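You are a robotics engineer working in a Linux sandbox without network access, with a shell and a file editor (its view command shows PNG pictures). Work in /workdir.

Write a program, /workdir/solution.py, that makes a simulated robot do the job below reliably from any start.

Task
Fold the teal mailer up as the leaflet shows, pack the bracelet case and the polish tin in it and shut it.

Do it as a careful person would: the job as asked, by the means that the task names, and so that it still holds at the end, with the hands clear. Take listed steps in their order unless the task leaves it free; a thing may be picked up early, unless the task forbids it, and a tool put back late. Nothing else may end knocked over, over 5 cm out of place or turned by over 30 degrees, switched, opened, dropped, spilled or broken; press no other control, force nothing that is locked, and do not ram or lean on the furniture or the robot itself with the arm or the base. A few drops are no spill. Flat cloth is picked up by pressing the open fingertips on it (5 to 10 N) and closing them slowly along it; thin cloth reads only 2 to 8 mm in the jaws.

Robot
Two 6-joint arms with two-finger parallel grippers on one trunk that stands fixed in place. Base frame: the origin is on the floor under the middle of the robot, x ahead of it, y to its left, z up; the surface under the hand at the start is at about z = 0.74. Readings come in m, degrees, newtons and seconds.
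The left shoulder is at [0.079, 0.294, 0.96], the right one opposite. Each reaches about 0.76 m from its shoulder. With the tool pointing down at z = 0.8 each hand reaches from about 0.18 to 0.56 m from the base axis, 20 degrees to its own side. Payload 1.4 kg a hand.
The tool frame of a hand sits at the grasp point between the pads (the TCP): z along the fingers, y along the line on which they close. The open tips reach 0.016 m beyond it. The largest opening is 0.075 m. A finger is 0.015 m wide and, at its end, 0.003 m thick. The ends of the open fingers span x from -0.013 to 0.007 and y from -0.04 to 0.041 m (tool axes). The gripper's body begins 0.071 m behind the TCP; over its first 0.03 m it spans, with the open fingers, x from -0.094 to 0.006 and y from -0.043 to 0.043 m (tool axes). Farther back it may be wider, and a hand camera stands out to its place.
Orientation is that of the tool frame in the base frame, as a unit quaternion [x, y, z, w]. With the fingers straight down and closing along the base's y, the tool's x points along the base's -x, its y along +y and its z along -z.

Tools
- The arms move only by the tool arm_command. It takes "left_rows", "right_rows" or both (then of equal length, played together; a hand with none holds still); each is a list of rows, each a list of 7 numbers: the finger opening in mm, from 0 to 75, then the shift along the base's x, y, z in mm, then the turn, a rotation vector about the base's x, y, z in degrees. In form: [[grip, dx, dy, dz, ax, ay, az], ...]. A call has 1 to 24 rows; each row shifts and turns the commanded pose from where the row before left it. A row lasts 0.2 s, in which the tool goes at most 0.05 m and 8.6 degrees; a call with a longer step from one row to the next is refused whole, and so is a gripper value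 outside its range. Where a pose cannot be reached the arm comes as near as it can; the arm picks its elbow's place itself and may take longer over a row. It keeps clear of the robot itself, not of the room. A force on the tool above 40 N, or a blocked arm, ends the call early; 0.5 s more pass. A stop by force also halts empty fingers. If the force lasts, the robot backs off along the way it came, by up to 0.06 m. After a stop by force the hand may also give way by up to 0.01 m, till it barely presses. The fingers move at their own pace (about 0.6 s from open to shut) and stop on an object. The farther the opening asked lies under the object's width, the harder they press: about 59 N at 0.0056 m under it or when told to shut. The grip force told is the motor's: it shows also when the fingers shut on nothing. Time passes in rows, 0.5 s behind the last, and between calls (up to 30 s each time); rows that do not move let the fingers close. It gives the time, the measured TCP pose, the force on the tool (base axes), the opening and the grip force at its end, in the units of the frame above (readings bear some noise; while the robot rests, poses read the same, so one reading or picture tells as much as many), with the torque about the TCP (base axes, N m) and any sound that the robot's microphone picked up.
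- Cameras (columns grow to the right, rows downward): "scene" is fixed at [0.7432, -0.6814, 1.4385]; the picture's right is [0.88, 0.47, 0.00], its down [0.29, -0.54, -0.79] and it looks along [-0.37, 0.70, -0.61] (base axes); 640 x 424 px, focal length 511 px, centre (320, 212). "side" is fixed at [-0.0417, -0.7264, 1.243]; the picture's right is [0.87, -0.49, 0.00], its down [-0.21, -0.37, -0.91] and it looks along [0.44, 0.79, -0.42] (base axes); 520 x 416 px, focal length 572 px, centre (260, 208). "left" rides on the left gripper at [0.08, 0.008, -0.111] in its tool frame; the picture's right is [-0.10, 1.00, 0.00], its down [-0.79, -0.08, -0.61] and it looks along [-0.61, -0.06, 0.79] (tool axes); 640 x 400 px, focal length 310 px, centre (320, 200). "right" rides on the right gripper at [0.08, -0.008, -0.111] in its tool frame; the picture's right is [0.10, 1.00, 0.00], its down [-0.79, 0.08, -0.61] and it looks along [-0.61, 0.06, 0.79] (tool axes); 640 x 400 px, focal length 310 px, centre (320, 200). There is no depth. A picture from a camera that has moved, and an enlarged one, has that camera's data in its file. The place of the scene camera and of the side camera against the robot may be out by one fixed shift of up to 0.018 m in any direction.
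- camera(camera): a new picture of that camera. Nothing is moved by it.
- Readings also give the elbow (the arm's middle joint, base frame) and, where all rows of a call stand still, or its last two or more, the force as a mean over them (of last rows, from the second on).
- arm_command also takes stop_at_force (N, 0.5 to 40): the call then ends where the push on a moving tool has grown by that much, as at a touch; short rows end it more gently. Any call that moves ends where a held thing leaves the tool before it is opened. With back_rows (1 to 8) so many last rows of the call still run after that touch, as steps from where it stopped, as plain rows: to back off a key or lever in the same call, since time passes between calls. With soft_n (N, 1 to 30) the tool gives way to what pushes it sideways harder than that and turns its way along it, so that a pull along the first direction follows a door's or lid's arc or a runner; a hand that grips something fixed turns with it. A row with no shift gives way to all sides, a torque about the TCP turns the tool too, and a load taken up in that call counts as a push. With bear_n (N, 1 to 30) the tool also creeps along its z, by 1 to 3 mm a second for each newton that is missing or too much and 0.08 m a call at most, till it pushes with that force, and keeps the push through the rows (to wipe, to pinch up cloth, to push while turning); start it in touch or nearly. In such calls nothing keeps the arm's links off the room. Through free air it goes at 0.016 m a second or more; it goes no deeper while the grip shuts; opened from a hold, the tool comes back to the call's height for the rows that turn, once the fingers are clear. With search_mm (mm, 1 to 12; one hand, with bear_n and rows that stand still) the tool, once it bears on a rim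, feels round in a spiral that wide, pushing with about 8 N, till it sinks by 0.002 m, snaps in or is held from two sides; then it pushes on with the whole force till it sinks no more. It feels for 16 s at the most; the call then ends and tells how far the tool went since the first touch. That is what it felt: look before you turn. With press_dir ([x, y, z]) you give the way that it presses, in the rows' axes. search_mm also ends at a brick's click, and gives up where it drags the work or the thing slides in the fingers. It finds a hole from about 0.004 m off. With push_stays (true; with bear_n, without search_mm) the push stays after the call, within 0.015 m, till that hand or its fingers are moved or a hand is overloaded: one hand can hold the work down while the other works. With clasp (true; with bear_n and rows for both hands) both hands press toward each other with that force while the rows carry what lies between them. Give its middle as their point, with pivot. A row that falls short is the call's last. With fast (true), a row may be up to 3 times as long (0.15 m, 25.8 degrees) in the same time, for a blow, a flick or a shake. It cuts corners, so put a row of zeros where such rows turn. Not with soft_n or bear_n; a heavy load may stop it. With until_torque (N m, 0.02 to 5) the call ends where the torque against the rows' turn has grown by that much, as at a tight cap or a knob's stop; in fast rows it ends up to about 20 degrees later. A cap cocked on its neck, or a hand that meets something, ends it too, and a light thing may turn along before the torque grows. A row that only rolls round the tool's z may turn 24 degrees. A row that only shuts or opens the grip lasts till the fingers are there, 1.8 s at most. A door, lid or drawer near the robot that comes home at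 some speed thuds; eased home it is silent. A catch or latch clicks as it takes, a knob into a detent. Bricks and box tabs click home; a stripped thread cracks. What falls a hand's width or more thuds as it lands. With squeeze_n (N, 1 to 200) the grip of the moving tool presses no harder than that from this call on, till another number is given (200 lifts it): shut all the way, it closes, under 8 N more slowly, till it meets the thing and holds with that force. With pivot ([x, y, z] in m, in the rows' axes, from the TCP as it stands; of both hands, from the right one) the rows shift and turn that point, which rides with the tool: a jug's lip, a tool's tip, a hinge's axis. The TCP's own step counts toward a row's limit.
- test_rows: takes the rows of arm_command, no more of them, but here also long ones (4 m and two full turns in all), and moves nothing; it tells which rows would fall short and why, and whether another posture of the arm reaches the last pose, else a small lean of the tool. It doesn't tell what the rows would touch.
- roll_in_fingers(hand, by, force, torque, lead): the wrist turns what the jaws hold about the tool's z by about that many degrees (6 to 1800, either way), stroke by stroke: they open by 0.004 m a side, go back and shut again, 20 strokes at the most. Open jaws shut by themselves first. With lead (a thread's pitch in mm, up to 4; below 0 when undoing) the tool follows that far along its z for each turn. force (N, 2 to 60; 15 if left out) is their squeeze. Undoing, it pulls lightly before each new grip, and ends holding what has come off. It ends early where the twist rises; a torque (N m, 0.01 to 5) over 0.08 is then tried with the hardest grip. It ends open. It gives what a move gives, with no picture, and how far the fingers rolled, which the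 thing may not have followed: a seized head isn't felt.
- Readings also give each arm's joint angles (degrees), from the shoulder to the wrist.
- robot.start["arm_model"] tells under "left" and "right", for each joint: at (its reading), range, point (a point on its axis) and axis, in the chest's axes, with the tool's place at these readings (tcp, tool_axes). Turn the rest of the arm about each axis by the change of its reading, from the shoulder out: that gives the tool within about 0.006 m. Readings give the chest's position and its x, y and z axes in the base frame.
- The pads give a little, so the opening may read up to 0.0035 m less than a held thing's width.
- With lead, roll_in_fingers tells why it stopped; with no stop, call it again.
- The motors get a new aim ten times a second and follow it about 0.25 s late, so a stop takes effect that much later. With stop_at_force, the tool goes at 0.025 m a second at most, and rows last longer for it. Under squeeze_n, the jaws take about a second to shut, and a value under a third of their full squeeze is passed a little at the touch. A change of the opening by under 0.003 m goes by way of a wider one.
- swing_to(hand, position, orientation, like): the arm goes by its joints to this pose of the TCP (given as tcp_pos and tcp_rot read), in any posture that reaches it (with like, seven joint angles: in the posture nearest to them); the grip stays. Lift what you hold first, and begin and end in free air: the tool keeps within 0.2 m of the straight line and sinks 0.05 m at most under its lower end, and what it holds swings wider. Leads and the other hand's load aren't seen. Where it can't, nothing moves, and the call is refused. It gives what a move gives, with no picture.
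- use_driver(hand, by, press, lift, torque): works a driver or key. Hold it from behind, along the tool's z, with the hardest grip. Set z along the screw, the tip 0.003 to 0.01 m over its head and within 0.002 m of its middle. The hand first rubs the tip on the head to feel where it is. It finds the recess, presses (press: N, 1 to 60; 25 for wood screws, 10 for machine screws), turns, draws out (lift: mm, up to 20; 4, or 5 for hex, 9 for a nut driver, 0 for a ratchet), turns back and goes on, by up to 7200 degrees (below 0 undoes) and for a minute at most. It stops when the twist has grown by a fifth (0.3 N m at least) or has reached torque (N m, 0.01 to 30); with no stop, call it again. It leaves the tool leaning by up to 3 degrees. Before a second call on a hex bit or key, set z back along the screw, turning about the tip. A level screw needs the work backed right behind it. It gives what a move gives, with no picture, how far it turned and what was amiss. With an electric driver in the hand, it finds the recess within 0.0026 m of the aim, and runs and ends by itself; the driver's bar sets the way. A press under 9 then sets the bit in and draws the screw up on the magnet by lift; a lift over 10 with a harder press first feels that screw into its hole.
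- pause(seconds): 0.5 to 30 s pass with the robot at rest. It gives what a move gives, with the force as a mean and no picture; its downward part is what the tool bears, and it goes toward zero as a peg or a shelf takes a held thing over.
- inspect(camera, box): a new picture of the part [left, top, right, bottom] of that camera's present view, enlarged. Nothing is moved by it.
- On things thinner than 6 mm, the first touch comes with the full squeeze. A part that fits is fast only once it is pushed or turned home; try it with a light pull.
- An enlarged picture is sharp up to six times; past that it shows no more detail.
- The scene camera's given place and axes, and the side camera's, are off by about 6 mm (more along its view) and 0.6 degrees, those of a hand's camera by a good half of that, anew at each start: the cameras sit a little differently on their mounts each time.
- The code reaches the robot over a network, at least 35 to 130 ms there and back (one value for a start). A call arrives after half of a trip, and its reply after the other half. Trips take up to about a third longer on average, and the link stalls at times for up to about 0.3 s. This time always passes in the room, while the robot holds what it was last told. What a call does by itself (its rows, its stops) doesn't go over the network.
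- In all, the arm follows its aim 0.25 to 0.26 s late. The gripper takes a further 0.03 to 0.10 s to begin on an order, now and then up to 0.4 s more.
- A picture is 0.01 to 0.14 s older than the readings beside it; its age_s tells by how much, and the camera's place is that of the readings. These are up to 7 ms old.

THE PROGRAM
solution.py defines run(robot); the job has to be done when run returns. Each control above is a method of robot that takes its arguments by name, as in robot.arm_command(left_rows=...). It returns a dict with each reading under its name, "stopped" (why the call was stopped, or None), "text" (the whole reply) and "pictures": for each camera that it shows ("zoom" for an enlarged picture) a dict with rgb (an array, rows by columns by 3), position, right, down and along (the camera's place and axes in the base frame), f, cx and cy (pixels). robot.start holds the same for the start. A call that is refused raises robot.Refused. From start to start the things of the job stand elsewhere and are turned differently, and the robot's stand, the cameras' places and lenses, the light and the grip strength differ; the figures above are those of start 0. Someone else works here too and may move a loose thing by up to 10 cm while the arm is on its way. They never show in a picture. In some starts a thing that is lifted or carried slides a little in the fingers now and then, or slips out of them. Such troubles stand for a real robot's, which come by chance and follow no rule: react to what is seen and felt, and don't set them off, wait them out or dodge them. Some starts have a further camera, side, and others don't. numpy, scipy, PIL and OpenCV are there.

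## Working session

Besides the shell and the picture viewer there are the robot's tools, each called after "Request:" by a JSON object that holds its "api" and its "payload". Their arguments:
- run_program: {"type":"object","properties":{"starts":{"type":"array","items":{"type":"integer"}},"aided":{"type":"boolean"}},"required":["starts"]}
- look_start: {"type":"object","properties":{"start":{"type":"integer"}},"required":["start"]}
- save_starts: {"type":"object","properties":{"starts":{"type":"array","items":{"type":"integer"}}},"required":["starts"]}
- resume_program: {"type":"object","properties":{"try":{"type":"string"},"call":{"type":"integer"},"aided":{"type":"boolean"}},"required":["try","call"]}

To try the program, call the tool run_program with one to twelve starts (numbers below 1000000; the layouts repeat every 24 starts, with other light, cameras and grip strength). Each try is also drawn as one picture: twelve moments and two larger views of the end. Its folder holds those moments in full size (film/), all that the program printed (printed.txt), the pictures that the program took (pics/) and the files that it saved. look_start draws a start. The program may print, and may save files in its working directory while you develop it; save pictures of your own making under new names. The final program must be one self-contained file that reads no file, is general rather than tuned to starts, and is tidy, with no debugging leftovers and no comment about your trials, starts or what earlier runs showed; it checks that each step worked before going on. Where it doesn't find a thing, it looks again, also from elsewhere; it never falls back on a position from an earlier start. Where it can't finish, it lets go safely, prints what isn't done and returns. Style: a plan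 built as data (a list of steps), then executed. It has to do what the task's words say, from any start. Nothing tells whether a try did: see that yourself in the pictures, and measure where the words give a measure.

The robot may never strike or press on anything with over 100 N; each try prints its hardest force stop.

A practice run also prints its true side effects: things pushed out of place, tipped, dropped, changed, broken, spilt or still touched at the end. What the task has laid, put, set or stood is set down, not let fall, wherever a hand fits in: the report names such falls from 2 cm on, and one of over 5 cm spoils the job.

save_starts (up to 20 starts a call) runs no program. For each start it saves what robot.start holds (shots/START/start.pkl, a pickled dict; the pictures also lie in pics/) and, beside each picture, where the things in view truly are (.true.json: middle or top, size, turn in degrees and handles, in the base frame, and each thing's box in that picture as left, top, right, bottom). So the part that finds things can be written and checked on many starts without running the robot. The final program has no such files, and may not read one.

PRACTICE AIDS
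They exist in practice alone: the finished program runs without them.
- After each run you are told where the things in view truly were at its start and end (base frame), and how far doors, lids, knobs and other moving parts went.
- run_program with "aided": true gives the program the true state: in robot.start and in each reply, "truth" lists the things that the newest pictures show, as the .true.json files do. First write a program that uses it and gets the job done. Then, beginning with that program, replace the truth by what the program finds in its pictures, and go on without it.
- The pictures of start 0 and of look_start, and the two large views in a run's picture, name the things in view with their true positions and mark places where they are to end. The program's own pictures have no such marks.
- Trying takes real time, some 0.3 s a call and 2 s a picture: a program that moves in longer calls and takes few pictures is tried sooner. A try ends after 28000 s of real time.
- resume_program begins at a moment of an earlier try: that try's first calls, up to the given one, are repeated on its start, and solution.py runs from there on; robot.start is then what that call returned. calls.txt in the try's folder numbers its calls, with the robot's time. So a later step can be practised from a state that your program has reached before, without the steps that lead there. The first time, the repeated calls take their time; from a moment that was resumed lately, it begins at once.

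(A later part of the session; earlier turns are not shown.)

```bash
cd /workdir; cat src/g_job.py
```

```text
# ---------------------------------------------------------------- the job

class Job(Carrier):
    SIDE_HINGE = {'near side': (86, -42, 0), 'far side': (-86, -42, 0)}
    LID_PANELS = {'near wing': ((82.3, 205, 0), -V, (-15, 152), 26), 'flap': ((15, 243.5, 0), -N, (10, 160), 34)}
    WALL_SHAPES = [{'front wall': (90, 1), 'wall top': (82, 2), 'inner wall': (98, 2)},
                   {'front wall': (50, 9), 'wall top': (38, 8), 'inner wall': (60, 18)},
                   {'front wall': (47, 7), 'wall top': (38, 9), 'inner wall': (8, 6)},
                   {'front wall': (47, 7), 'wall top': (4, 3), 'inner wall': (2, 2)}]
    LID_SHAPES = [{'back wall': (88, 1.5), 'lid': (90, 4), 'flap': (88, 2)},
                  {'back wall': (84, 4), 'lid': (60, 9), 'flap': (65, 6)},
                  {'back wall': (50, 7), 'lid': (45, 10), 'flap': (65, 6)}]

    def __init__(self, robot):
        super().__init__(robot)
        self.table, self.edge, self.done = Table(), None, set()
        self.things = {'bracelet case': Thing('bracelet case', 125, 42, red_tint),
                       'polish tin': Thing('polish tin', 52, 52, blue_tint)}
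        self.attempt, self.shapes = 0, [{}]

    # ---- checks

    def noted(self, what):
        return what in self.done

    def bent(self, name, least, most=125):
        return self.state.sigma(name) < Tracker.DOUBT and least <= self.state[name] <= most

    def upright(self, name):
        return self.bent(name, 84 - 3 * self.attempt)

    def work_place(self):
        """Square to the table, with the near side over its edge if the hands can work there."""
        x = np.clip(395, self.edge + 82, self.edge + 130) if self.edge > 240 else 385
        return np.array([0, x, 35 * self.front.side])

    def squared(self):
        return (abs(self.state['place'] - self.work_place()) < np.array([3, 6, 14]) * (1 + 0.3 * self.attempt)).all()

    def clearance(self, thing, pose):
        """The least distance of a thing at this pose from the blank's way to the work place and from the room for work."""
        moves = [self.state.place() @ M for phase in self.glide(self.work_place()) for M in phase]
        swept, outline = np.concatenate([apply(M, CARD.points[::4]) for M in moves]), apply(pose, thing.outline)
        return min((outline[:, 1] * self.front.side).min() - 285, *(gap(swept, p) for p in np.r_[outline, pose[None, :3, 3]]))

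    def is_aside(self, thing):
        return (thing.pose is not None and self.clearance(thing, thing.pose) > 8
                and (self.choose_grasp(self.front, thing, []) or (None, 90))[1] < 20)

    def all_aside(self):
        return all(map(self.is_aside, self.things.values()))

    def packed(self, name):
        thing = self.things[name]
        if thing.pose is None or name not in self.done:
            return False
        outline = apply(inv(self.state.place()), thing.footprint())
        return abs(outline[:, 0]).max() < 78 and abs(outline[:, 1]).max() < 60

    def curled(self):
        return self.state['wall top'] + self.state['inner wall'] > 25

    def latched(self):
        return self.link.clicks >= 2

    def lid_down(self):
        return self.bent('back wall', 80) and self.bent('lid', 78)

    # ---- steps

    def get_bearings(self):
        """Find the blank, calibrate the cameras and joints on it, and map the table."""
        if self.attempt:
            self.park(self.front, self.back)
        views = {camera: self.link.picture(camera) for camera in self.fixed}
        _, mirror, *place = max(self.state.find_mailer(view, camera, (1, -1), np.array([430, 0])) for camera, view in views.items())
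        self.state.mirror[1, 1] = mirror
        self.state.expect('place', place, [2, 20, 20])
        self.back, self.front = (self.link.arms[name] for name in ('right', 'left')[::mirror])
        if not self.survey():
            raise Trouble('the blank was not found')
        seen = dict.fromkeys(self.link.arms, 0)

        def look(camera):
            view = self.link.picture(camera)
            if self.state.update(view, camera):
                self.state.prepare(view, camera)
                self.table.add(view, self.state['place'][1])
                seen[camera] = seen.get(camera, 0) + 1
        for arm in self.link.arms.values():
            self.state.find_lens(arm)
            look(arm.name)
        for near, apart, height, yaw, pitch in ((80, 170, 190, 0, 0), (50, 150, 130, 55, 20), (30, 170, 110, 80, -5)):
            _, x, y = self.state['place']
            ways = {}
            for arm in self.link.arms.values():
                spot = (np.clip(x - near, 290, 400), np.clip(arm.side * (y - 40 * mirror) + apart, 60, 330) * arm.side, TABLE + height)
                bulk = rot(-arm.side * yaw * Z) @ N
                ways[arm] = [way(self.local(hand(spot, bulk, lean(bulk, pitch))), 75)]
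            self.move(ways)
            for camera in self.link.arms:
                look(camera)
        self.park(self.front, self.back)
        for camera in self.fixed:
            look(camera)
        self.edge = self.table.edge()
        for thing in self.things.values():
            thing.edge = self.edge
        log('   edge', self.edge, np.array(self.table.edges).T, seen)  #dev
        if min(seen['left'], seen['right']) >= 2:
            self.done.add('bearings')

    def free_spot(self, thing, pitch, arms, ys, merit):
        """The best tool pose, by a merit of the thing's pose, at which these arms can set it down on a free spot."""
        others, options = [other for other in self.things.values() if other is not thing], []
        for x in np.arange(max(self.edge + 25 + thing.length / 2, 310), 545, 15):
            for y in ys:
                pose = frame(p=(x, y, TABLE + thing.HEIGHT))
                outline = apply(pose, thing.outline)
                room = min(gap(outline, p) for other in others for p in np.r_[other.footprint(), other.pose[None, :3, 3]])
                options.append((merit(pose) + 3 * min(room, 45), x, y))
        for _, x, y in sorted(options, reverse=True):
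            poses = [hand((x, y, TABLE + thing.HEIGHT - self.GRASP_DEPTH), N, lean(N, p)) for p in (pitch, 0, 20)]
            if arms[0].margin(poses[0], frame(p=Z * 70) @ poses[0]) > 2 and all(max(map(arm.margin, poses[1:])) > 4 for arm in arms[1:]):
                return poses[0]
        raise Trouble(f'there is no room for the {thing.name}')

    def shelve(self, thing):
        """Take a thing to the side of the front hand, by way of the middle if it lies on the other side."""
        def middle(pose):
            n, v, _ = apply(inv(self.state.place()), pose[:3, 3])
            return 5 * min(0, max(abs(n) - 100, abs(v) - 90)) - 0.3 * abs(pose[1, 3]) - 0.3 * abs(pose[0, 3] - 340)

        def aside(pose):
            around = apply(pose, np.concatenate([thing.outline * s for s in (0.4, 0.8, 1.25)]))
            return (4 * min(self.clearance(thing, pose), 25) - 60 * self.table.covered(around)
                    - 0.1 * np.linalg.norm(pose[:2, 3] - [390, 350 * self.front.side]))
        others = [other for other in self.things.values() if other is not thing]
        legs = [((self.front, self.front), np.arange(335, 460, 20) * self.front.side, aside)]
        if thing.pose[1, 3] * self.front.side < 0 and not self.choose_grasp(self.front, thing, others):
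            legs.insert(0, ((self.back, self.front), np.arange(-140, 141, 20), middle))
        for arms, ys, merit in legs:
            pitch = self.pick(arms[0], thing, others)
            pose = self.free_spot(thing, pitch, arms, ys, merit)
            self.set_down(arms[0], thing, lambda: pose, 40, 20)
            self.shift(arms[0], Z * 25, 75)
            self.sight(arms[0], thing)
            if arms[0] is self.back:
                self.park(self.back)

    def set_aside(self):
        for thing in self.things.values():
            self.find(thing)
        for thing in sorted(self.things.values(), key=lambda thing: -thing.pose[1, 3] * self.front.side):
            if not self.is_aside(thing):
                self.shelve(thing)
        self.rise(self.front, 110)
        self.disturb()
        self.survey()

    def square_blank(self):
        self.drag(self.work_place(), self.edge)
        self.park(self.front, self.back)
        self.survey()

    def lift_near_side(self):
        overhang = self.state['place'][1] - 143 < self.edge - 4
        self.pinch(self.front, 'near side', self.SIDE_HINGE['near side'], 57, V, *((26, -9) if overhang else (30, -2)))

    def lift_far_panel(self, name):
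        """Hold the far side or wing on the table and lift the blank by its near side."""
        self.pin(self.back, (-100, 55) if name == 'far side' else (-97, 190), V, -V, height=100)
        pose = self.grasp_wall(self.front, 'near side', -35, V, 28)
        self.hoist(self.front, 'near side', pose, {name: 42, 'near side': -13}, self.back)
        self.let_go(self.front)
        self.state.loosen('far wing' if name == 'far side' else 'far side', 5)
        self.measure(self.front if name == 'far side' else self.back, name, 18, 50)

    def fold_side(self, name):
        far = name == 'far side'
        if self.state[name] < 11:
            return self.lift_far_panel(name) if far else self.lift_near_side()
        self.pin(self.back, (30 if far else -10, 95), V)
        self.crease(self.front, name, self.SIDE_HINGE[name], 57, V, 170 if self.state[name] > 60 else 160, 20 if far else 10)
        self.rise(self.back)

    def fold_ear(self, name):
        arm = self.front if 'front' in name else self.back
        holder, away = self.other(arm), -outward(name)
        if apply(self.pose(arm), TIP) @ away > -40:
            self.park(arm)
        self.pin(holder, (10, 90 * away[1]), away, height=100)
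        self.ear(arm, name, 152 + 4 * self.attempt)
        self.rise(holder, 110)

    def straighten_side(self, name):
        self.park(self.back)
        self.straighten(self.front, name)

    def lift_front_wall(self):
        self.park(self.back)
        pose = self.grasp_wall(self.front, 'near side', -10, V, -10)
        self.hoist(self.front, 'near side', pose, {'front wall': 45})
        self.let_go(self.front)
        self.measure(self.front, 'front wall', 20, 60)

    def hold_floor(self):
        self.hover(self.front, way(hand((0, -200, 130), -N, lean(V, 20)), self.front.grip))
        self.pin(self.back, (0, 18), V, -V, 33, force=9, height=100)

    def fold_front_wall(self):
        self.hold_floor()
        self.raise_front(self.front)
        self.rise(self.back, 110)

    def crease_wall_top(self):
        self.park(self.back)
        self.shapes = self.WALL_SHAPES[2:]
        self.curl(self.front)
        self.recognise(self.shapes, self.front)

    def roll_front_wall(self):
        if not self.curled():
            self.crease_wall_top()
        self.hold_floor()
        self.shapes = self.WALL_SHAPES
        self.roll_in(self.front, self.back)
        for name in ('front wall', 'near side', 'far side', 'near front ear', 'far front ear'):
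            self.state.expect(name, 90, 1.5)
        self.done.add('rolled')

    def click_tabs(self):
        if self.state['front wall'] < 75:
            self.roll_front_wall()
        elif self.attempt:
            self.approach(self.front, self.astride(20, 40), 70, squeeze_n=200)
        self.latch(self.front, 9 + self.attempt)
        self.disturb(8)
        if self.latched():
            self.shapes = [dict.fromkeys(('front wall', 'wall top', 'inner wall'), (90, 0.5))]
        self.recognise(self.shapes, self.front)

    def fold_far_wing(self):
        self.pin(self.front, (30, 148), -V, tilt=35, height=120)
        self.crease(self.back, 'far wing', (-82.3, 203, 0), 51.7, -V, 174 + 3 * self.attempt, 30)
        self.rise(self.front, 120)
        self.park(self.back)

    def lift_back_wall(self):
        """Tip the tray back on its lid, then slide it to where the back hand can get round the lid."""
        goal = np.array([0, max(np.clip(self.edge + 190, 395, 415), self.edge + 85), 120 * self.front.side])
        pose = self.grasp_wall(self.front, 'near side', -10, V, 30)
        self.hoist(self.front, 'near side', pose, {'back wall': 50})
        points = [way(M @ pose, 0) for phase in self.glide(goal) for M in phase]
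        self.move({self.front: points})
        self.settle(self.front, points[-1])
        self.state.expect('place', goal, [2.5, 6, 6])
        self.let_go(self.front)
        self.rise(self.front, 130)
        self.measure(self.front, 'back wall', 16, 50)

    def fold_lid_panel(self, name, peak):
        self.sweep(self.back, name, *self.LID_PANELS[name], peak + 5 * self.attempt)

    def fold_back_wall(self):
        self.raise_lid(self.back, self.front)
        self.park(self.front, self.back)
        self.survey()

    def pack(self, name, v, bulk, roll):
        thing, arm = self.things[name], self.front
        others = [other for other in self.things.values() if other is not thing]
        if self.attempt:
            self.find(thing)
        if thing.pose[1, 3] * arm.side < 0:
            self.shelve(thing)
        self.rise(arm, 130)
        pitch = self.pick(arm, thing, others)

        def goal():
            spot = (0, v, 1 + thing.HEIGHT - self.GRASP_DEPTH + thing.width / 2 * sind(roll))
            return self.state.place() @ hand(spot, bulk, lean(bulk, pitch) + V * sind(roll)) @ self.state.mirror
        self.set_down(arm, thing, goal, 80, 7)
        self.rise(arm, 110, 75)
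        self.disturb(3)
        self.look(arm)
        if self.sight(arm, thing) is not None:
            self.done.add(name)

    def close_lid(self):
        self.shapes = self.LID_SHAPES
        trim = self.lower_lid(self.back, self.front)
        for reach in (-52, -49, -47):
            if self.tuck(self.front, self.back, trim, reach):
                break
            self.move({self.back: [self.cradle(31)]}, {self.back: trim}, step=12)
            self.state.expect('lid', 60, 4)
        self.bear_down(self.back)
        self.park(self.back)
        self.hover(self.front, way(hand((70, -30, 190), -N), 75))
        self.peek('free', at=(0, 0, 60), half=150)  #dev
        self.recognise(self.shapes, self.front)

    def press_home(self):
        if not self.lid_down():
            self.close_lid()
        self.press_lid(self.front)
        self.hover(self.front, way(hand((70, 0, 150), -N), 75))
        self.recognise(self.shapes, self.front)
        verdicts = [self.boxed(self.front.name)]
        self.park(self.front)
        self.peek('end', at=(0, 0, 60), half=150)  #dev
        verdicts += [self.boxed(camera) for camera in self.fixed]
        if True in verdicts and False not in verdicts:
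            self.done.add('shut')

    def recover(self):
        """Let go, get the hands clear and find the mailer again."""
        for arm in self.link.arms.values():
            arm.command = arm.pose.copy()
            if arm.load is not None and arm.width > 20:
                self.shift(arm, -Z * np.clip(apply(self.pose(arm), TIP)[2] - 4, 0, 200), rows=8, stop_at_force=12)
            arm.load = None
            self.shift(arm, grip=min(75, arm.width + 12), rows=3, squeeze_n=200)
            self.withdraw(arm, 60)
            self.rise(arm, 170)
        self.park(self.front, self.back)
        self.disturb(8)
        self.state.loosen('creases', 2)
        self.recognise(self.shapes)


# Each step: what it is for, how it is done, how one tells that it is done, and how often it may be tried.
PLAN = [
    ('find the blank', (Job.get_bearings,), (Job.noted, 'bearings'), 3),
    ('set the case and the tin aside', (Job.set_aside,), (Job.all_aside,), 6),
    ('square the blank', (Job.square_blank,), (Job.squared,), 6),
    ('fold the near side up', (Job.fold_side, 'near side'), (Job.bent, 'near side', 74), 15),
    ('lift the far wing', (Job.lift_far_panel, 'far wing'), (Job.bent, 'far wing', 13), 3),
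    ('fold the far side up', (Job.fold_side, 'far side'), (Job.bent, 'far side', 74), 7),
    ('set the near side upright', (Job.fold_side, 'near side'), (Job.bent, 'near side', 74), 2),
    *[(f'fold the {ear} in', (Job.fold_ear, ear), (Job.bent, ear, 68), 3)
      for ear in ('near front ear', 'far front ear', 'near back ear', 'far back ear')],
    ('lift the front wall', (Job.lift_front_wall,), (Job.bent, 'front wall', 12), 3),
    *[(f'straighten the {side}', (Job.straighten_side, side), (Job.upright, side), 3) for side in ('far side', 'near side')],
    ('fold the front wall up', (Job.fold_front_wall,), (Job.bent, 'front wall', 38), 3),
    ('crease the wall top', (Job.crease_wall_top,), (Job.curled,), 3),
    ('roll the inner wall over the ears', (Job.roll_front_wall,), (Job.noted, 'rolled'), 3),
    ('click the tabs home', (Job.click_tabs,), (Job.latched,), 5),
    ('fold the far wing', (Job.fold_far_wing,), (Job.bent, 'far wing', 88), 5),
    ('lift the back wall', (Job.lift_back_wall,), (Job.bent, 'back wall', 10), 3),
    ('fold the near wing', (Job.fold_lid_panel, 'near wing', 166), (Job.bent, 'near wing', 90), 4),
    ('fold the flap', (Job.fold_lid_panel, 'flap', 110), (Job.bent, 'flap', 52), 3),
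    ('fold the back wall up', (Job.fold_back_wall,), (Job.bent, 'back wall', 25), 2),
    ('pack the bracelet case', (Job.pack, 'bracelet case', 27, -N, 10), (Job.packed, 'bracelet case'), 5),
    ('pack the polish tin', (Job.pack, 'polish tin', -27, V, 0), (Job.packed, 'polish tin'), 5),
    ('lead the lid over and tuck the flap in', (Job.close_lid,), (Job.lid_down,), 4),
    ('press the lid shut', (Job.press_home,), (Job.noted, 'shut'), 2),
]


def carry_out(job, action, check, tries):
    """Try a step till its check holds; returns None, or why it does not."""
    reason = 'it did not take'
    for job.attempt in range(tries):
        if check[0](job, *check[1:]):
            return None
        try:
            action[0](job, *action[1:])
        except Trouble as trouble:
            reason = str(trouble)
            log('!! trouble', reason)  #dev
            job.recover()
    return None if check[0](job, *check[1:]) else reason
```

```bash
cd /workdir; cat src/e_ops.py
```

```text
# ---------------------------------------------------------------- moving and looking

def way(pose, grip, force=None, contact=None):
    """A waypoint: tool pose, opening, and the force that the tool should bear at a point."""
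    return pose, grip, force, TIP if contact is None else apply(inv(pose), contact)


def shifted(point, by):
    return way(frame(p=by) @ point[0], point[1])


def raised(point, height):
    return shifted(point, Z * height)


def outward(name):
    """Level direction from a crease to the free end of its panel, in the flat blank."""
    return np.cross(Z, PANELS[name][2])


class Hands:
    """Moves given in the mailer's frame, and the pictures that keep that frame up to date."""

    def __init__(self, robot):
        self.link = Link(robot)
        self.state = Tracker(self.link)
        self.fixed = {name: View(picture) for name, picture in robot.start['pictures'].items() if name not in self.link.arms}
        self.front, self.back = self.link.arms['left'], self.link.arms['right']

    def other(self, arm):
        return self.front if arm is self.back else self.back

    def local(self, pose):
        """A tool pose of the base frame in the mailer's frame."""
        return inv(self.state.place()) @ pose @ self.state.mirror

    def pose(self, arm):
        return self.local(self.state.tool(arm))

    def miss(self, arm, point):
        return apply(point[0], TIP) - apply(self.pose(arm), TIP)

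    def move(self, ways, trims=None, **options):
        place, mirror = self.state.place(), self.state.mirror

        def command(arm, pose, force, contact):
            goal = place @ frame(p=trims[arm] if trims else np.zeros(3)) @ pose @ mirror
            return self.state.command(arm, goal, None if force is None else place[:3, :3] @ force, apply(mirror, contact))
        self.link.follow({arm: [(command(arm, pose, force, contact), grip) for pose, grip, force, contact in points]
                          for arm, points in ways.items()}, **options)

    def lead(self, ways, every=3, limit=22, trims=None, **options):
        """Follow waypoints in short stretches, making up for the lag of the soft joints after each."""
        trims = trims or {arm: np.zeros(3) for arm in ways}
        for first in range(0, max(map(len, ways.values())), every):
            stretch = {arm: points[first:first + every] or points[-1:] for arm, points in ways.items()}
            self.move(stretch, trims, **options)
            for arm, points in stretch.items():
                trim = trims[arm] + 0.7 * self.miss(arm, points[-1])
                trims[arm] = trim * min(1, limit / np.linalg.norm(trim))
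        return trims

    def shift(self, arm, by=(0, 0, 0), grip=None, rows=2, **options):
        by = self.state.place()[:3, :3] @ by
        self.link.follow({arm: [(frame(p=by * (i + 1) / rows) @ arm.command, arm.grip if grip is None else grip)
                                for i in range(rows)]}, **options)

    def settle(self, arm, point, times=1, limit=14):
        """Make up for what the soft joints fall short of a waypoint."""
        total = np.zeros(3)
        for _ in range(times):
            miss = self.miss(arm, point)
            if np.linalg.norm(miss) > 45:
                raise Trouble(f'the {arm.name} hand did not get to its place')
            if np.linalg.norm(miss) < 1.5:
                break
            wanted = (total + miss) * min(1, limit / np.linalg.norm(total + miss))
            self.shift(arm, wanted - total)
            total = wanted

    def wait(self, seconds):
        self.link.call('pause', seconds=seconds)

    def rise(self, arm, height=100, grip=None):
        pose = self.pose(arm)
        self.move({arm: [raised(way(pose, arm.grip if grip is None else grip), max(0, height - apply(pose, TIP)[2]))]})

    def withdraw(self, arm, distance):
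        """Draw the hand back along its fingers."""
        self.move({arm: [way(self.pose(arm) @ frame(p=-Z * d), arm.grip) for d in (10, distance)]})

    def park(self, *arms):
        self.move({arm: [way(self.local(hand((340, 340 * arm.side, TABLE + 170), N)), arm.grip)] for arm in arms})

    def hover(self, arm, point, **options):
        """Go to a waypoint in free air; if the arm ends far from it, its command is taken anew from the readings."""
        self.move({arm: [point]}, **options)
        if self.link.distance(arm.command, arm.pose, 14, 3) > 1:
            log('   resync', arm.name, self.link.distance(arm.command, arm.pose, 1, 99), self.link.distance(arm.command, arm.pose, 999, 1))  #dev
            arm.command = arm.pose.copy()
            self.move({arm: [point]})

    def approach(self, arm, point, height, **options):
        """Go to above a waypoint and look from there."""
        self.hover(arm, raised(point, height), **options)
        self.look(arm)

    def picture(self, camera):
        """A picture of the mailer; a fixed camera's is enlarged."""
        if camera in self.link.arms:
            return self.link.picture(camera)
        view = self.fixed[camera]
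        frames = CARD.frames(self.state.place(), self.state['creases'])[CARD.panel]
        pixels = view.project(np.einsum('nij,nj->ni', frames[:, :3, :3], CARD.points) + frames[:, :3, 3])
        low, high = np.maximum(pixels.min(0) - 25, 0), np.minimum(pixels.max(0) + 25, view.size)
        return self.link.picture(camera, [*low, *high] if (high - low).min() > 40 else None)

    def look(self, arm):
        """Update the state from a hand's camera; if nothing fits, see whether the mailer has been moved."""
        share = self.state.update(self.picture(arm.name), arm.name)
        if not share and self.survey():
            share = self.state.update(self.picture(arm.name), arm.name)
        return share

    def survey(self):
        """Update the state from a fixed camera, searching the table if the mailer is not where it was."""
        if any(self.state.update(self.picture(camera), camera) for camera in self.fixed):
            return True
        self.state.loosen('creases', 3)
        for camera in self.fixed:
            view, kept = self.link.picture(camera), (self.state.x.copy(), self.state.P.copy())
            score, _, *place = self.state.find_mailer(view, camera, [self.state.mirror[1, 1]], self.state['place'][1:])
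            self.state.expect('place', place, [2.5, 7, 7])
            log('   search', score, np.array(place))  #dev
            if score > 0.3 and self.state.update(self.picture(camera), camera):
                return True
            self.state.x, self.state.P = kept
        return False

    def recognise(self, shapes, *arms):
        """Of the shapes that the mailer may have, each a table of creases' angles and their spread, take the best fit."""
        kept, fits = (self.state.x.copy(), self.state.P.copy()), []
        for shape in shapes:
            self.state.x, self.state.P = (values.copy() for values in kept)
            for name, (angle, spread) in shape.items():
                self.state.expect(name, angle, spread)
            shares = [self.state.update(self.picture(camera), camera) for camera in (*self.fixed, *(arm.name for arm in arms))]
            fits.append((sum(shares), self.state.x, self.state.P))
        log('   shapes', np.array([fit[0] * 100 for fit in fits]))  #dev
        share, self.state.x, self.state.P = max(fits, key=lambda fit: fit[0])
        return share > 0 or self.survey()

    def disturb(self, shift=4):
        self.state.loosen('place', [shift / 3, shift, shift])

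    def measure(self, arm, name, guess, most=130):
        """Find the angle of a crease that has just been worked on, with as many pictures as it takes."""
        angles, seen = np.arange(0, most, 2.5), False
        scores = -np.minimum(((angles - guess) / 12) ** 2, np.minimum(((angles - self.state[name]) / 15) ** 2 + 3, 8))
        self.state.expect(name, guess, 99)
        for camera in (arm.name, *self.fixed, self.other(arm).name, None):
            if camera is None:
                self.withdraw(arm, 60)
            view = self.picture(camera := camera or arm.name)
            if self.state.update(view, camera):
                scores, seen = scores + self.state.scan(view, camera, name, angles), True
                best = angles[scores.argmax()]
                self.peek_scan(name, best, scores.max() - scores[abs(angles - best) > 8].max())  #dev
                if scores.max() - scores[abs(angles - best) > 8].max() > (7 if abs(best - guess) < 15 else 25):
                    break
        if not seen:
            raise Trouble(f'the {name} could not be seen')
        self.state.expect(name, angles[scores.argmax()], 3)
        return self.state[name]


# ---------------------------------------------------------------- the ways to bend the card

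class Folder(Hands):
    ASLANT = 20

    def pin(self, arm, at, away, bulk=-N, tilt=25, force=11, height=80, level=0, brace=(0, 0, 0)):
        """Press on the card with shut fingers, the hand leaning away."""
        point = way(hand((*at, level), bulk, lean(-away, tilt)), 0)
        self.move({arm: [raised(point, height), raised(point, 8)]}, squeeze_n=200)
        self.settle(arm, raised(point, 8))
        self.move({arm: [point, way(point[0], 0, Z * force + brace)]}, step=12)

    def glide(self, goal):
        """The motions, in its present frame, that first turn the mailer about its middle and then shift it to a place."""
        whole = inv(self.state.place()) @ self.state.place(goal)
        spin, middle = rotvec(whole[:3, :3]), 38 * V
        shift = apply(whole, middle) - middle
        return ([about(middle, spin * s) for s in np.linspace(0, 1, int(abs(spin[2]) / 4) + 2)],
                [about(middle, spin, shift * s) for s in np.linspace(0, 1, int(np.linalg.norm(shift) / 12) + 2)])

    def drag(self, goal, edge):
        """Slide the blank to a place under two fingertips."""
        def plan(arm):
            options, (turning, shifting) = [], self.glide(goal)
            for n in (0, 35, -35):
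                for v in (180, 140, 215) if arm is self.back else (-105, -150):
                    ends = [apply(self.state.place() @ M, (n, v, 0)) for M in (turning[0], *shifting[::len(shifting) - 1])]
                    radial = unit((np.mean(ends, 0) - arm.shoulder) * [1, 1, 0])
                    for pitch in (10, 20, 32):
                        spare = arm.margin(*(hand(end + Z * h, radial, lean(radial, pitch)) for end in ends for h in (0, 80)))
                        merit = min(spare, 8) + min(0, min(end[0] for end in ends) - edge - 30) - 0.01 * len(options)
                        options.append((merit, (n, v, 0), self.local(hand(np.zeros(3), radial, lean(radial, pitch)))))
            _, spot, pose = max(options, key=lambda option: option[0])
            return lambda M, z=0, force=None: way(frame(pose[:3, :3], apply(M, spot) + Z * z - pose[:3, :3] @ TIP), 0, force)
        still = np.eye(4)
        for arm in (self.front, self.back):
            self.approach(arm, plan(arm)(still), 80, squeeze_n=200)
        fingers, phases = {arm: plan(arm) for arm in (self.front, self.back)}, self.glide(goal)
        self.move({arm: [at(still, 80), at(still, 8)] for arm, at in fingers.items()})
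        self.move({arm: [at(still), at(still, 0, Z * 5)] for arm, at in fingers.items()}, step=12)
        for moves in phases:
            ways = {arm: [at(M, 0, Z * 5 - np.clip((at(moves[-1])[0] - at(moves[0])[0])[:3, 3] / 4, -2.5, 2.5)) for M in moves]
                    for arm, at in fingers.items()}
            self.move(ways)
            for _ in range(2):
                turn = self.state.place()[:3, :3]
                self.link.follow({arm: [(frame(p=turn @ (self.miss(arm, points[-1]) * [1, 1, 0])) @ arm.command, 0)]
                                  for arm, points in ways.items()}, step=6)
        self.move({arm: [at(moves[-1], 5)] for arm, at in fingers.items()}, step=12)
        self.move({arm: [at(moves[-1], 100)] for arm, at in fingers.items()})
        self.state.expect('place', goal, [2.5, 7, 7])

    def pinch(self, arm, name, hinge, length, bulk, roll, tilt):
        """Hold the card down with one finger, squeeze the panel's rim with the other and roll the hand to lift it."""
        out, angle = outward(name), self.state[name]
        span = length * cosd(angle) + 4
        opening = min(75, span + 13)
        spot = np.array(hinge, float) + out * (span - opening)

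        def at(height, turn, width, grip, force=None):
            return way(hand(spot + Z * height, bulk, lean(out, turn), -out, width), grip, force, spot + Z * height)
        self.approach(arm, at(0, tilt, opening, opening), 45, squeeze_n=200)
        self.move({arm: [at(9, tilt, opening, opening)]})
        spot = spot + self.miss(arm, at(9, tilt, opening, opening)) * [1, 1, 0]
        self.move({arm: [at(0, tilt, opening, opening), at(0, tilt, opening, opening, Z * 15)]}, step=15)
        self.shift(arm, grip=length - 1, rows=3, squeeze_n=11)
        turns = np.r_[tilt + 1:2:1.5, 2:roll + 1:2.5]
        self.move({arm: [at(0, t, arm.width, length - 1, Z * 15 + out * 4 * min(1, (t - tilt) / 6)) for t in turns]})
        if arm.width > length + 1:
            self.wait(3)
        self.move({arm: [at(0, roll, 75, 75), at(45, roll, 75, 75)]}, squeeze_n=200, step=15)
        self.hover(arm, way(hand(hinge + 90 * Z - 85 * bulk, bulk, lean(bulk, 5)), 75))
        self.disturb()
        self.measure(arm, name, angle + 9, 60)

    def crease(self, arm, name, hinge, length, bulk, peak, pitch):
        """Lead a lifted panel over with the pad of one open finger, far enough for it to spring back upright."""
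        out, hinge, radius = outward(name), np.array(hinge, float), length - 14

        def at(angle, bite=8):
            if angle <= 90:
                spot = out * (length * cosd(angle) + HALF_CARD - bite * np.clip((80 - angle) / 30, 0, 1))
                spot = spot + Z * max(5, length * sind(angle) - 14)
            else:
                spot = out * (radius * cosd(angle) + HALF_CARD) + Z * (radius * sind(angle) + HALF_CARD)
            return way(hand(hinge + spot, bulk, lean(bulk, pitch), out, 75), 75)
        angle = max(10, self.state[name] - 18)
        self.approach(arm, at(angle, -7), 50, squeeze_n=200)
        self.move({arm: [at(angle, -7)]})
        self.settle(arm, at(angle, -7))
        self.move({arm: [at(a) for a in steps(angle, peak, 9)]})
        self.settle(arm, at(peak), 2)
        self.wait(6)
        self.peek('peak', arm)  #dev
        self.move({arm: [at(a, 0) for a in np.linspace(peak, 0.577 * peak - 14, 8)]})
        self.rise(arm)
        self.disturb()
        self.measure(arm, name, 0.55 * peak - 4)
        for ear in (child for child in CREASES if PANELS[child][0] == name):
            self.state.loosen(ear, 5)

    def grasp_wall(self, arm, name, v, bulk, pitch):
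        """Shut the fingers on a side wall; returns the tool's pose there."""
        out = outward(name)

< truncated lines 282-359 >
...en(PANELS[name][0], 5)
        self.measure(arm, name, 82)

    @staticmethod
    def on_inner_wall(wall, curl, lever):
        """A point of the inner wall, with the front wall at an angle and the two creases above it bent by so much."""
        up, top, inner = (lean(-V, 90 + a) for a in (wall, wall + 0.75 * curl, wall + curl))
        return -64.5 * V + 57 * up + 4.7 * top + lever * inner

    def raise_front(self, arm):
        """Slide a fingertip under the lifted front wall and lead it up against the ears."""
        def at(wall, curl=12):
            return way(hand(self.on_inner_wall(wall, curl, 34) + 3 * lean(-V, wall + curl), -N, lean(V, 38)), 0)

        def under(clear):
            angle = self.state['front wall']
            v = -64.5 - 118 * cosd(angle) + (118 * sind(angle) - 10) * 0.58 - 4 - clear
            return way(hand((0, v, 10), -N, lean(V, 38)), 0)
        self.approach(arm, under(42), 70, squeeze_n=200)
        self.move({arm: [under(42)]})
        self.settle(arm, under(42))
        self.move({arm: [under(0)]}, step=20)
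        self.move({arm: [at(wall) for wall in np.linspace(40, 87, 8)]}, step=15)
        self.settle(arm, at(87))
        self.wait(5)
        self.peek('up', arm)  #dev
        self.move({arm: [at(wall, 4) for wall in (80, 66, 52, 38)] + [shifted(at(38, 0), (0, -35, 15)), shifted(at(38, 0), (0, -35, 70))]})
        self.disturb()
        self.measure(arm, 'front wall', 49, 100)

    def curl(self, arm):
        """Grip the inner wall and roll the hand while bearing down, so that the front wall gives way and the wall top bends."""
        def at(wall, curl, grip=0, lever=28, push=0):
            along = lean(V, min(40, 90 - wall - curl)) - N * np.tan(np.radians(self.ASLANT))
            return way(hand(self.on_inner_wall(wall, curl, lever), -N, along), grip, Z * push)
        self.approach(arm, at(self.state['front wall'], 1, 40, 85), 0, squeeze_n=200)
        start = self.state['front wall'], 1
        self.move({arm: [at(*start, 40, 85), at(*start, 40)]})
        self.settle(arm, at(*start, 40))
        self.shift(arm, grip=0, rows=1, squeeze_n=40)
        self.shift(arm, rows=2)
        if not 0.2 < arm.width < 4:
            raise Trouble('the fingers did not take the inner wall')
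        path = [(*start, 0), (72, 14, 3), (80, 28, 8), (76, 44, 8), (60, 68, 5), (42, 90, 4)]
        for first, last in zip(path, path[1:]):
            self.move({arm: [at(wall, curl, push=push) for wall, curl, push in np.linspace(first, last, 5)[1:]]})
            self.peek('g%d_%d_%d' % last, arm)  #dev
        self.wait(5)
        self.move({arm: [at(wall, curl) for wall, curl in np.linspace((42, 90), (48, 48), 7)[1:]]})
        self.shift(arm, grip=50, rows=3, squeeze_n=200)
        self.withdraw(arm, 60)
        self.disturb(10)

    def roll_in(self, arm, holder):
        """Roll the inner wall over the ears with one finger, pressing near its crease, while the other backs the front wall."""
        def at(wall, curl, lever):
            spot = self.on_inner_wall(wall, curl, lever) + 3 * lean(-V, wall + curl)
            roll = np.interp(wall + curl, [150, 190, 235], [38, 30, 0])
            gap = 1.5 - (spot + 64.5 * V) @ lean(-V, wall)
            opening = np.interp(wall + curl, [130, 155], [58, min(75, gap / sind(wall + roll))])
            return way(hand(spot, -N, lean(V, roll), V, opening), opening, Z * np.interp(curl, [75, 105], [0, 150 / lever]))

        def through(*stages):
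            for first, last in zip(stages, stages[1:]):
                self.move({arm: [at(*stage) for stage in np.linspace(first, last, 6)]})
                self.peek('c%d_%d_%d' % last, arm)  #dev
        start = self.state['front wall'] - 12, min(100, self.state['wall top'] + self.state['inner wall']), 40
        self.approach(arm, at(*start), 70, squeeze_n=200)
        self.move({arm: [at(*start)]})
        self.settle(arm, at(*start))
        through(start, (58, max(start[1], 70), 44), (72, 86, 44), (90, 72, 44))
        self.settle(arm, at(90, 72, 44))
        self.peek('upright', arm)  #dev
        through((90, 72, 44), (88, 92, 26), (85, 108, 22))
        self.rise(holder, 110)
        self.park(holder)
        through((85, 108, 22), (86, 122, 38), (87, 142, 45))

    @staticmethod
    def astride(height, grip, push=0):
        """The jaws over the front wall, the outer pad against it."""
        return way(hand((0, -65.5, height), -N, -Z, -V, grip), grip, Z * push)

    def latch(self, arm, force):
        """Pinch the two walls together, rub the inner one's tabs into their slots and press the wall top till they click."""
        self.move({arm: [self.astride(20, 38, 3), self.astride(13, 40, 3)]})
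        self.move({arm: [self.astride(13, width) for width in (34, 28, 22, 16, 10, 5, 0, 0)]})
        self.peek('pinched', arm)  #dev
        if not 4 < arm.width < 8.5:
            raise Trouble('the fingers do not hold the double wall')
        self.shift(arm, rows=3, squeeze_n=10)
        pinch = self.pose(arm)
        self.move({arm: [way(pinch, 0, Z * force * 2)] * 3}, step=8)
        self.peek('rubbed', arm)  #dev
        self.move({arm: [way(pinch, 0)]}, step=12)
        n, v, _ = apply(self.pose(arm), TIP)
        self.shift(arm, grip=45, rows=3, squeeze_n=200)
        self.rise(arm, 75)

        def top(height, push=0):
            return way(hand((n, v + 0.5, height), -V * 0.5 - N * 0.86), 0, Z * push)
        if self.link.clicks < 2:
            self.move({arm: [top(75), top(75), top(66)]})
            self.settle(arm, top(66))
            self.move({arm: [top(58)] + [top(58, force)] * 4}, step=8)
            self.peek('top', arm)  #dev
        self.rise(arm, 110)

    def sweep(self, arm, name, hinge, bulk, hold, tilt, peak):
        """Put a finger under a panel of the raised lid, have the lid pressed down, and lead the panel over."""
        out, hinge, holder = outward(name), np.array(hinge, float), self.other(arm)
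        start = max(15, self.state[name])

        def at(angle, back=0, clear=0, push=0):
            panel, face = out * cosd(angle) + Z * sind(angle), out * sind(angle) - Z * cosd(angle)
            spot = hinge + panel * np.interp(angle, [20, 70], [30, 37]) + face * (HALF_CARD + clear) + out * (2.5 * sind(angle) + back)
            return way(hand(spot + Z * max(0, 5 - spot[2]), bulk, lean(-out, tilt)), 0, face * push)
        if start < 30:
            self.pin(holder, (20, 25), -V, tilt=5, force=7, height=100)
            self.disturb()
            outside = at(0, 30)
            self.approach(arm, outside, 110, squeeze_n=200)
            self.move({arm: [outside]})
            self.settle(arm, outside)
            self.move({arm: [at(0, 5), at(15)]}, step=20)
            self.peek('under', arm)  #dev
            self.rise(holder, 85)
        self.pin(holder, hold, -V, tilt=30, force=9, height=85)
        if start >= 30:
            self.move({arm: [raised(at(start, clear=16), 80), at(start, clear=16)]}, squeeze_n=200)
        points = [at(a, push=np.interp(a, [20, 50, 150, 176], [0, 3, 3, 5])) for a in steps(start, peak, 10)]
        trims = self.lead({arm: points + points[-1:] * 3})
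        log('   trim', trims[arm], self.miss(arm, points[-1]))  #dev
        self.wait(5)
        self.peek('peak', arm)  #dev
        self.move({arm: [at(a, clear=np.interp(peak - a, [25, 60], [0, 8])) for a in np.linspace(peak, 0.58 * peak - 17, 7)]})
        self.rise(arm, 130)
        self.rise(holder, 120)
        self.disturb(6)
        self.state.loosen('back wall', 4)
        self.state.loosen('lid', 2)
        self.measure(arm, name, 0.58 * peak)

    @staticmethod
    def behind_lid(wall, lid, back=0, push=0):
        """Shut fingertips on the outside of the lid, with its two creases at these angles."""
        face = lean(V, wall + lid)
        spot = 64.5 * V + 57 * lean(V, 90 + wall) + 104 * lean(V, 90 + wall + lid) + face * (1 + 2.5 * sind(wall + lid)) + V * back
        return way(hand(spot + Z * max(0, 5 - spot[2]), -N, lean(-V, 34) - N * sind(8)), 0, face * push)

    def raise_lid(self, arm, holder):
        """Lead the back wall up against the ears with a fingertip behind the lid."""
        at = self.behind_lid
        self.pin(holder, (20, 20), -V, tilt=35, force=7, height=110)
        self.disturb()
        self.approach(arm, at(0, 0, 45), 130, squeeze_n=200)
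        self.move({arm: [at(0, 0, 45)]})
        self.settle(arm, at(0, 0, 45))
        self.move({arm: [at(0, 0, 5)]}, step=20)
        self.move({arm: [at(a, a / 9, push=1.5) for a in np.linspace(8, 90, 10)] + [at(90, 20, push=2)]}, step=25)
        self.wait(6)
        self.peek('up', arm, half=260)  #dev
        self.move({arm: [at(90, 10)] + [at(a, 8) for a in (75, 60, 45)] + [at(45, 8, 35), raised(at(45, 8, 35), 70)]})
        self.withdraw(holder, 140)
        self.state.expect('back wall', 48, 8)
        self.state.expect('lid', 8, 4)
        self.disturb(6)

    def cradle(self, gape, back=0, push=0):
        """Open jaws over the rear fold: one finger on the lid, the other behind the back wall."""
        wall = min(90, 180 - gape - np.interp(gape, [105, 125], [max(18, self.state['lid']), self.state['lid']]))
        roll = np.clip(gape + 8.5, 30, 39.5)
        lever = min(100, (75 * cosd(roll) - 2 - back) / max(cosd(gape), 0.1))
        face = lean(V, 180 - gape)
        spot = 64.5 * V + 57 * lean(V, 90 + wall) + lever * lean(-V, 90 + gape) + face * 2.5
        return way(hand(spot, -N, lean(-V, roll) - N * sind(7), -V, 75), 75, face * push, spot)

    def lower_lid(self, arm, holder):
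        """Lead the lid over till it is ajar, while the other hand stops the tray from sliding."""
        stop = way(hand((0, -68.5, 42), -N, lean(V, 38)), 0)
        start = max(47, 180 - self.state['back wall'] - self.state['lid'])
        self.approach(holder, shifted(stop, -12 * V), 60, squeeze_n=200)
        self.move({holder: [shifted(stop, -12 * V), stop]}, step=15)
        self.settle(holder, stop)
        self.approach(arm, shifted(self.cradle(start, 12), 55 * V), 70, squeeze_n=200)
        self.move({arm: [shifted(self.cradle(start, 12), V * by) for by in (30, 5)]}, step=25)
        self.move({arm: [self.cradle(gape, 12, push=2) for gape in steps(start, 47, 7)[1:]]}, step=25)
        self.peek('a47', arm, at=(0, 30, 80), half=200)  #dev
        path = [self.cradle(gape, back, push=1) for gape, back in ((43, 12), (39, 12), (35, 12), (32, 10), (31, 5), (31, 1), (31, 1), (31, 1))]
        if self.state['lid'] > 25:
            self.lead({arm: path}, 2, 14, step=12)
            path = path[-2:]
        self.move({holder: [shifted(stop, by) for by in ((0, -20, 0), (0, -60, 25))]}, step=20)
        trims = self.lead({arm: path}, 2, 14, step=12)
        self.peek('cradle', arm, at=(0, 0, 80), half=150)  #dev
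        log('   trim', trims[arm], self.miss(arm, path[-1]))  #dev
        self.state.expect('back wall', 89, 2)
        self.state.expect('lid', 60, 5)
        self.state.loosen('flap', 4)
        self.disturb(6)
        if np.linalg.norm(self.miss(arm, path[-1])) > 15:
            raise Trouble('the lid does not go down')
        return trims[arm]

    def tuck(self, arm, holder, trim, reach):
        """Push the flap's edge in over the front wall and lower the lid behind it; tells whether the flap stays in."""
        def finger(v, z, push=0):
            return way(hand((0, v, z), -N, lean(V, 12) - N * sind(5)), 0, -(V + 0.7 * Z) * push)
        self.approach(arm, finger(-115, 75), 40, squeeze_n=200)
        edge = [(-40 - 49 * cosd(a), 120 - 49 * sind(a)) for a in np.linspace(min(self.state['flap'], 75) - 31, 68, 5)]
        path = [finger(v - 3, max(68, z - 14)) for v, z in edge] + [finger(reach, 68)] * 3
        self.move({arm: [shifted(path[0], -14 * V)]})
        self.settle(arm, shifted(path[0], -14 * V))
        trims = self.lead({arm: path, holder: [self.cradle(31)]}, 2, 22, {arm: np.zeros(3), holder: trim}, step=12)
        self.peek('bent', arm, at=(0, 0, 80), half=150)  #dev
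        log('   trim', trims[arm], self.miss(arm, path[-1]), trims[holder], self.miss(holder, self.cradle(31)))  #dev
        for gape, push in ((27, 3), (23, 5), (20, 7), (18, 8), (17, 9), (17, 10), (17, 11)):
            trims = self.lead({arm: [finger(reach, 66, 2)], holder: [self.cradle(gape, push=push)]}, 1, 24, trims, step=8)
            self.peek('in%d' % push, arm, at=(0, 0, 80), half=150)  #dev
            log('   trim', trims[arm], self.miss(arm, finger(reach, 66)), trims[holder], self.miss(holder, self.cradle(18)))  #dev
            if self.miss(holder, self.cradle(18))[2] > -1:
                break
        self.move({arm: [finger(-70, 70), finger(-125, 110)], holder: [self.cradle(13, push=5)]}, step=15)
        self.settle(holder, self.cradle(13))
        self.peek('off', holder, at=(0, 0, 80), half=150)  #dev
        self.disturb(6)
        self.recognise([{'lid': (77, 4), 'flap': (flap, 4)} for flap in (99, 60)], arm)
        return self.state['flap'] > 80

    def bear_down(self, arm):
        """Press the cradled lid down, and take the hand off it."""
        self.lead({arm: [self.cradle(gape, push=5) for gape in (9, 5, 4)]}, 1, 12, step=8)
        self.wait(4)
        self.peek('down', arm, at=(0, 0, 80), half=150)  #dev
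        self.move({arm: [shifted(self.cradle(5), by) for by in ((0, 4, 5), (0, 20, 35), (0, 70, 120))]}, step=15)
        self.disturb(6)

    def press_lid(self, arm):
        """Press the lid's front fold down till it is flush with the wall."""
        def top(height, push=0):
            return way(hand((0, -54, height), -N, lean(-N, 5)), 0, Z * push)
        self.approach(arm, top(58), 65, squeeze_n=200)
        self.move({arm: [top(75), top(58, 1), top(58, 2)]}, step=10)
        self.settle(arm, top(57))
        self.peek('home', arm, at=(0, 0, 60), half=150)  #dev
        self.wait(6)
        self.rise(arm, 120, 75)
        self.disturb(3)

    def boxed(self, camera):
        """Whether the teal in a picture fills the outline of the shut box and nothing sticks out; None if it is hidden."""
        view = self.link.picture(camera)
        self.state.prepare(view, camera)

        def outline(grow, top):
            corners = apply(self.state.place(), box((-87 - grow, 87 + grow), (-65 - grow, 67 + grow), (-grow, top + grow)))
            hull = cv2.convexHull(np.int32(view.project(corners)))
            return cv2.fillConvexPoly(np.zeros(view.teal.shape, np.uint8), hull, 1) > 0
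        shown, teal = view.hidden == 0, view.teal > 0.15
        inside, around = outline(-5, 58), outline(40, 130) & ~outline(9, 58)
        log('   boxed', camera, shown[inside].mean() * 100, shown[around].mean() * 100, teal[inside & shown].mean() * 100, (teal & around & shown).sum() / inside.sum() * 100)  #dev
        if min(shown[inside].mean(), shown[around].mean()) < 0.6:
            return None
        return teal[inside & shown].mean() > 0.75 and (teal & around & shown).sum() < 0.015 * inside.sum()
```

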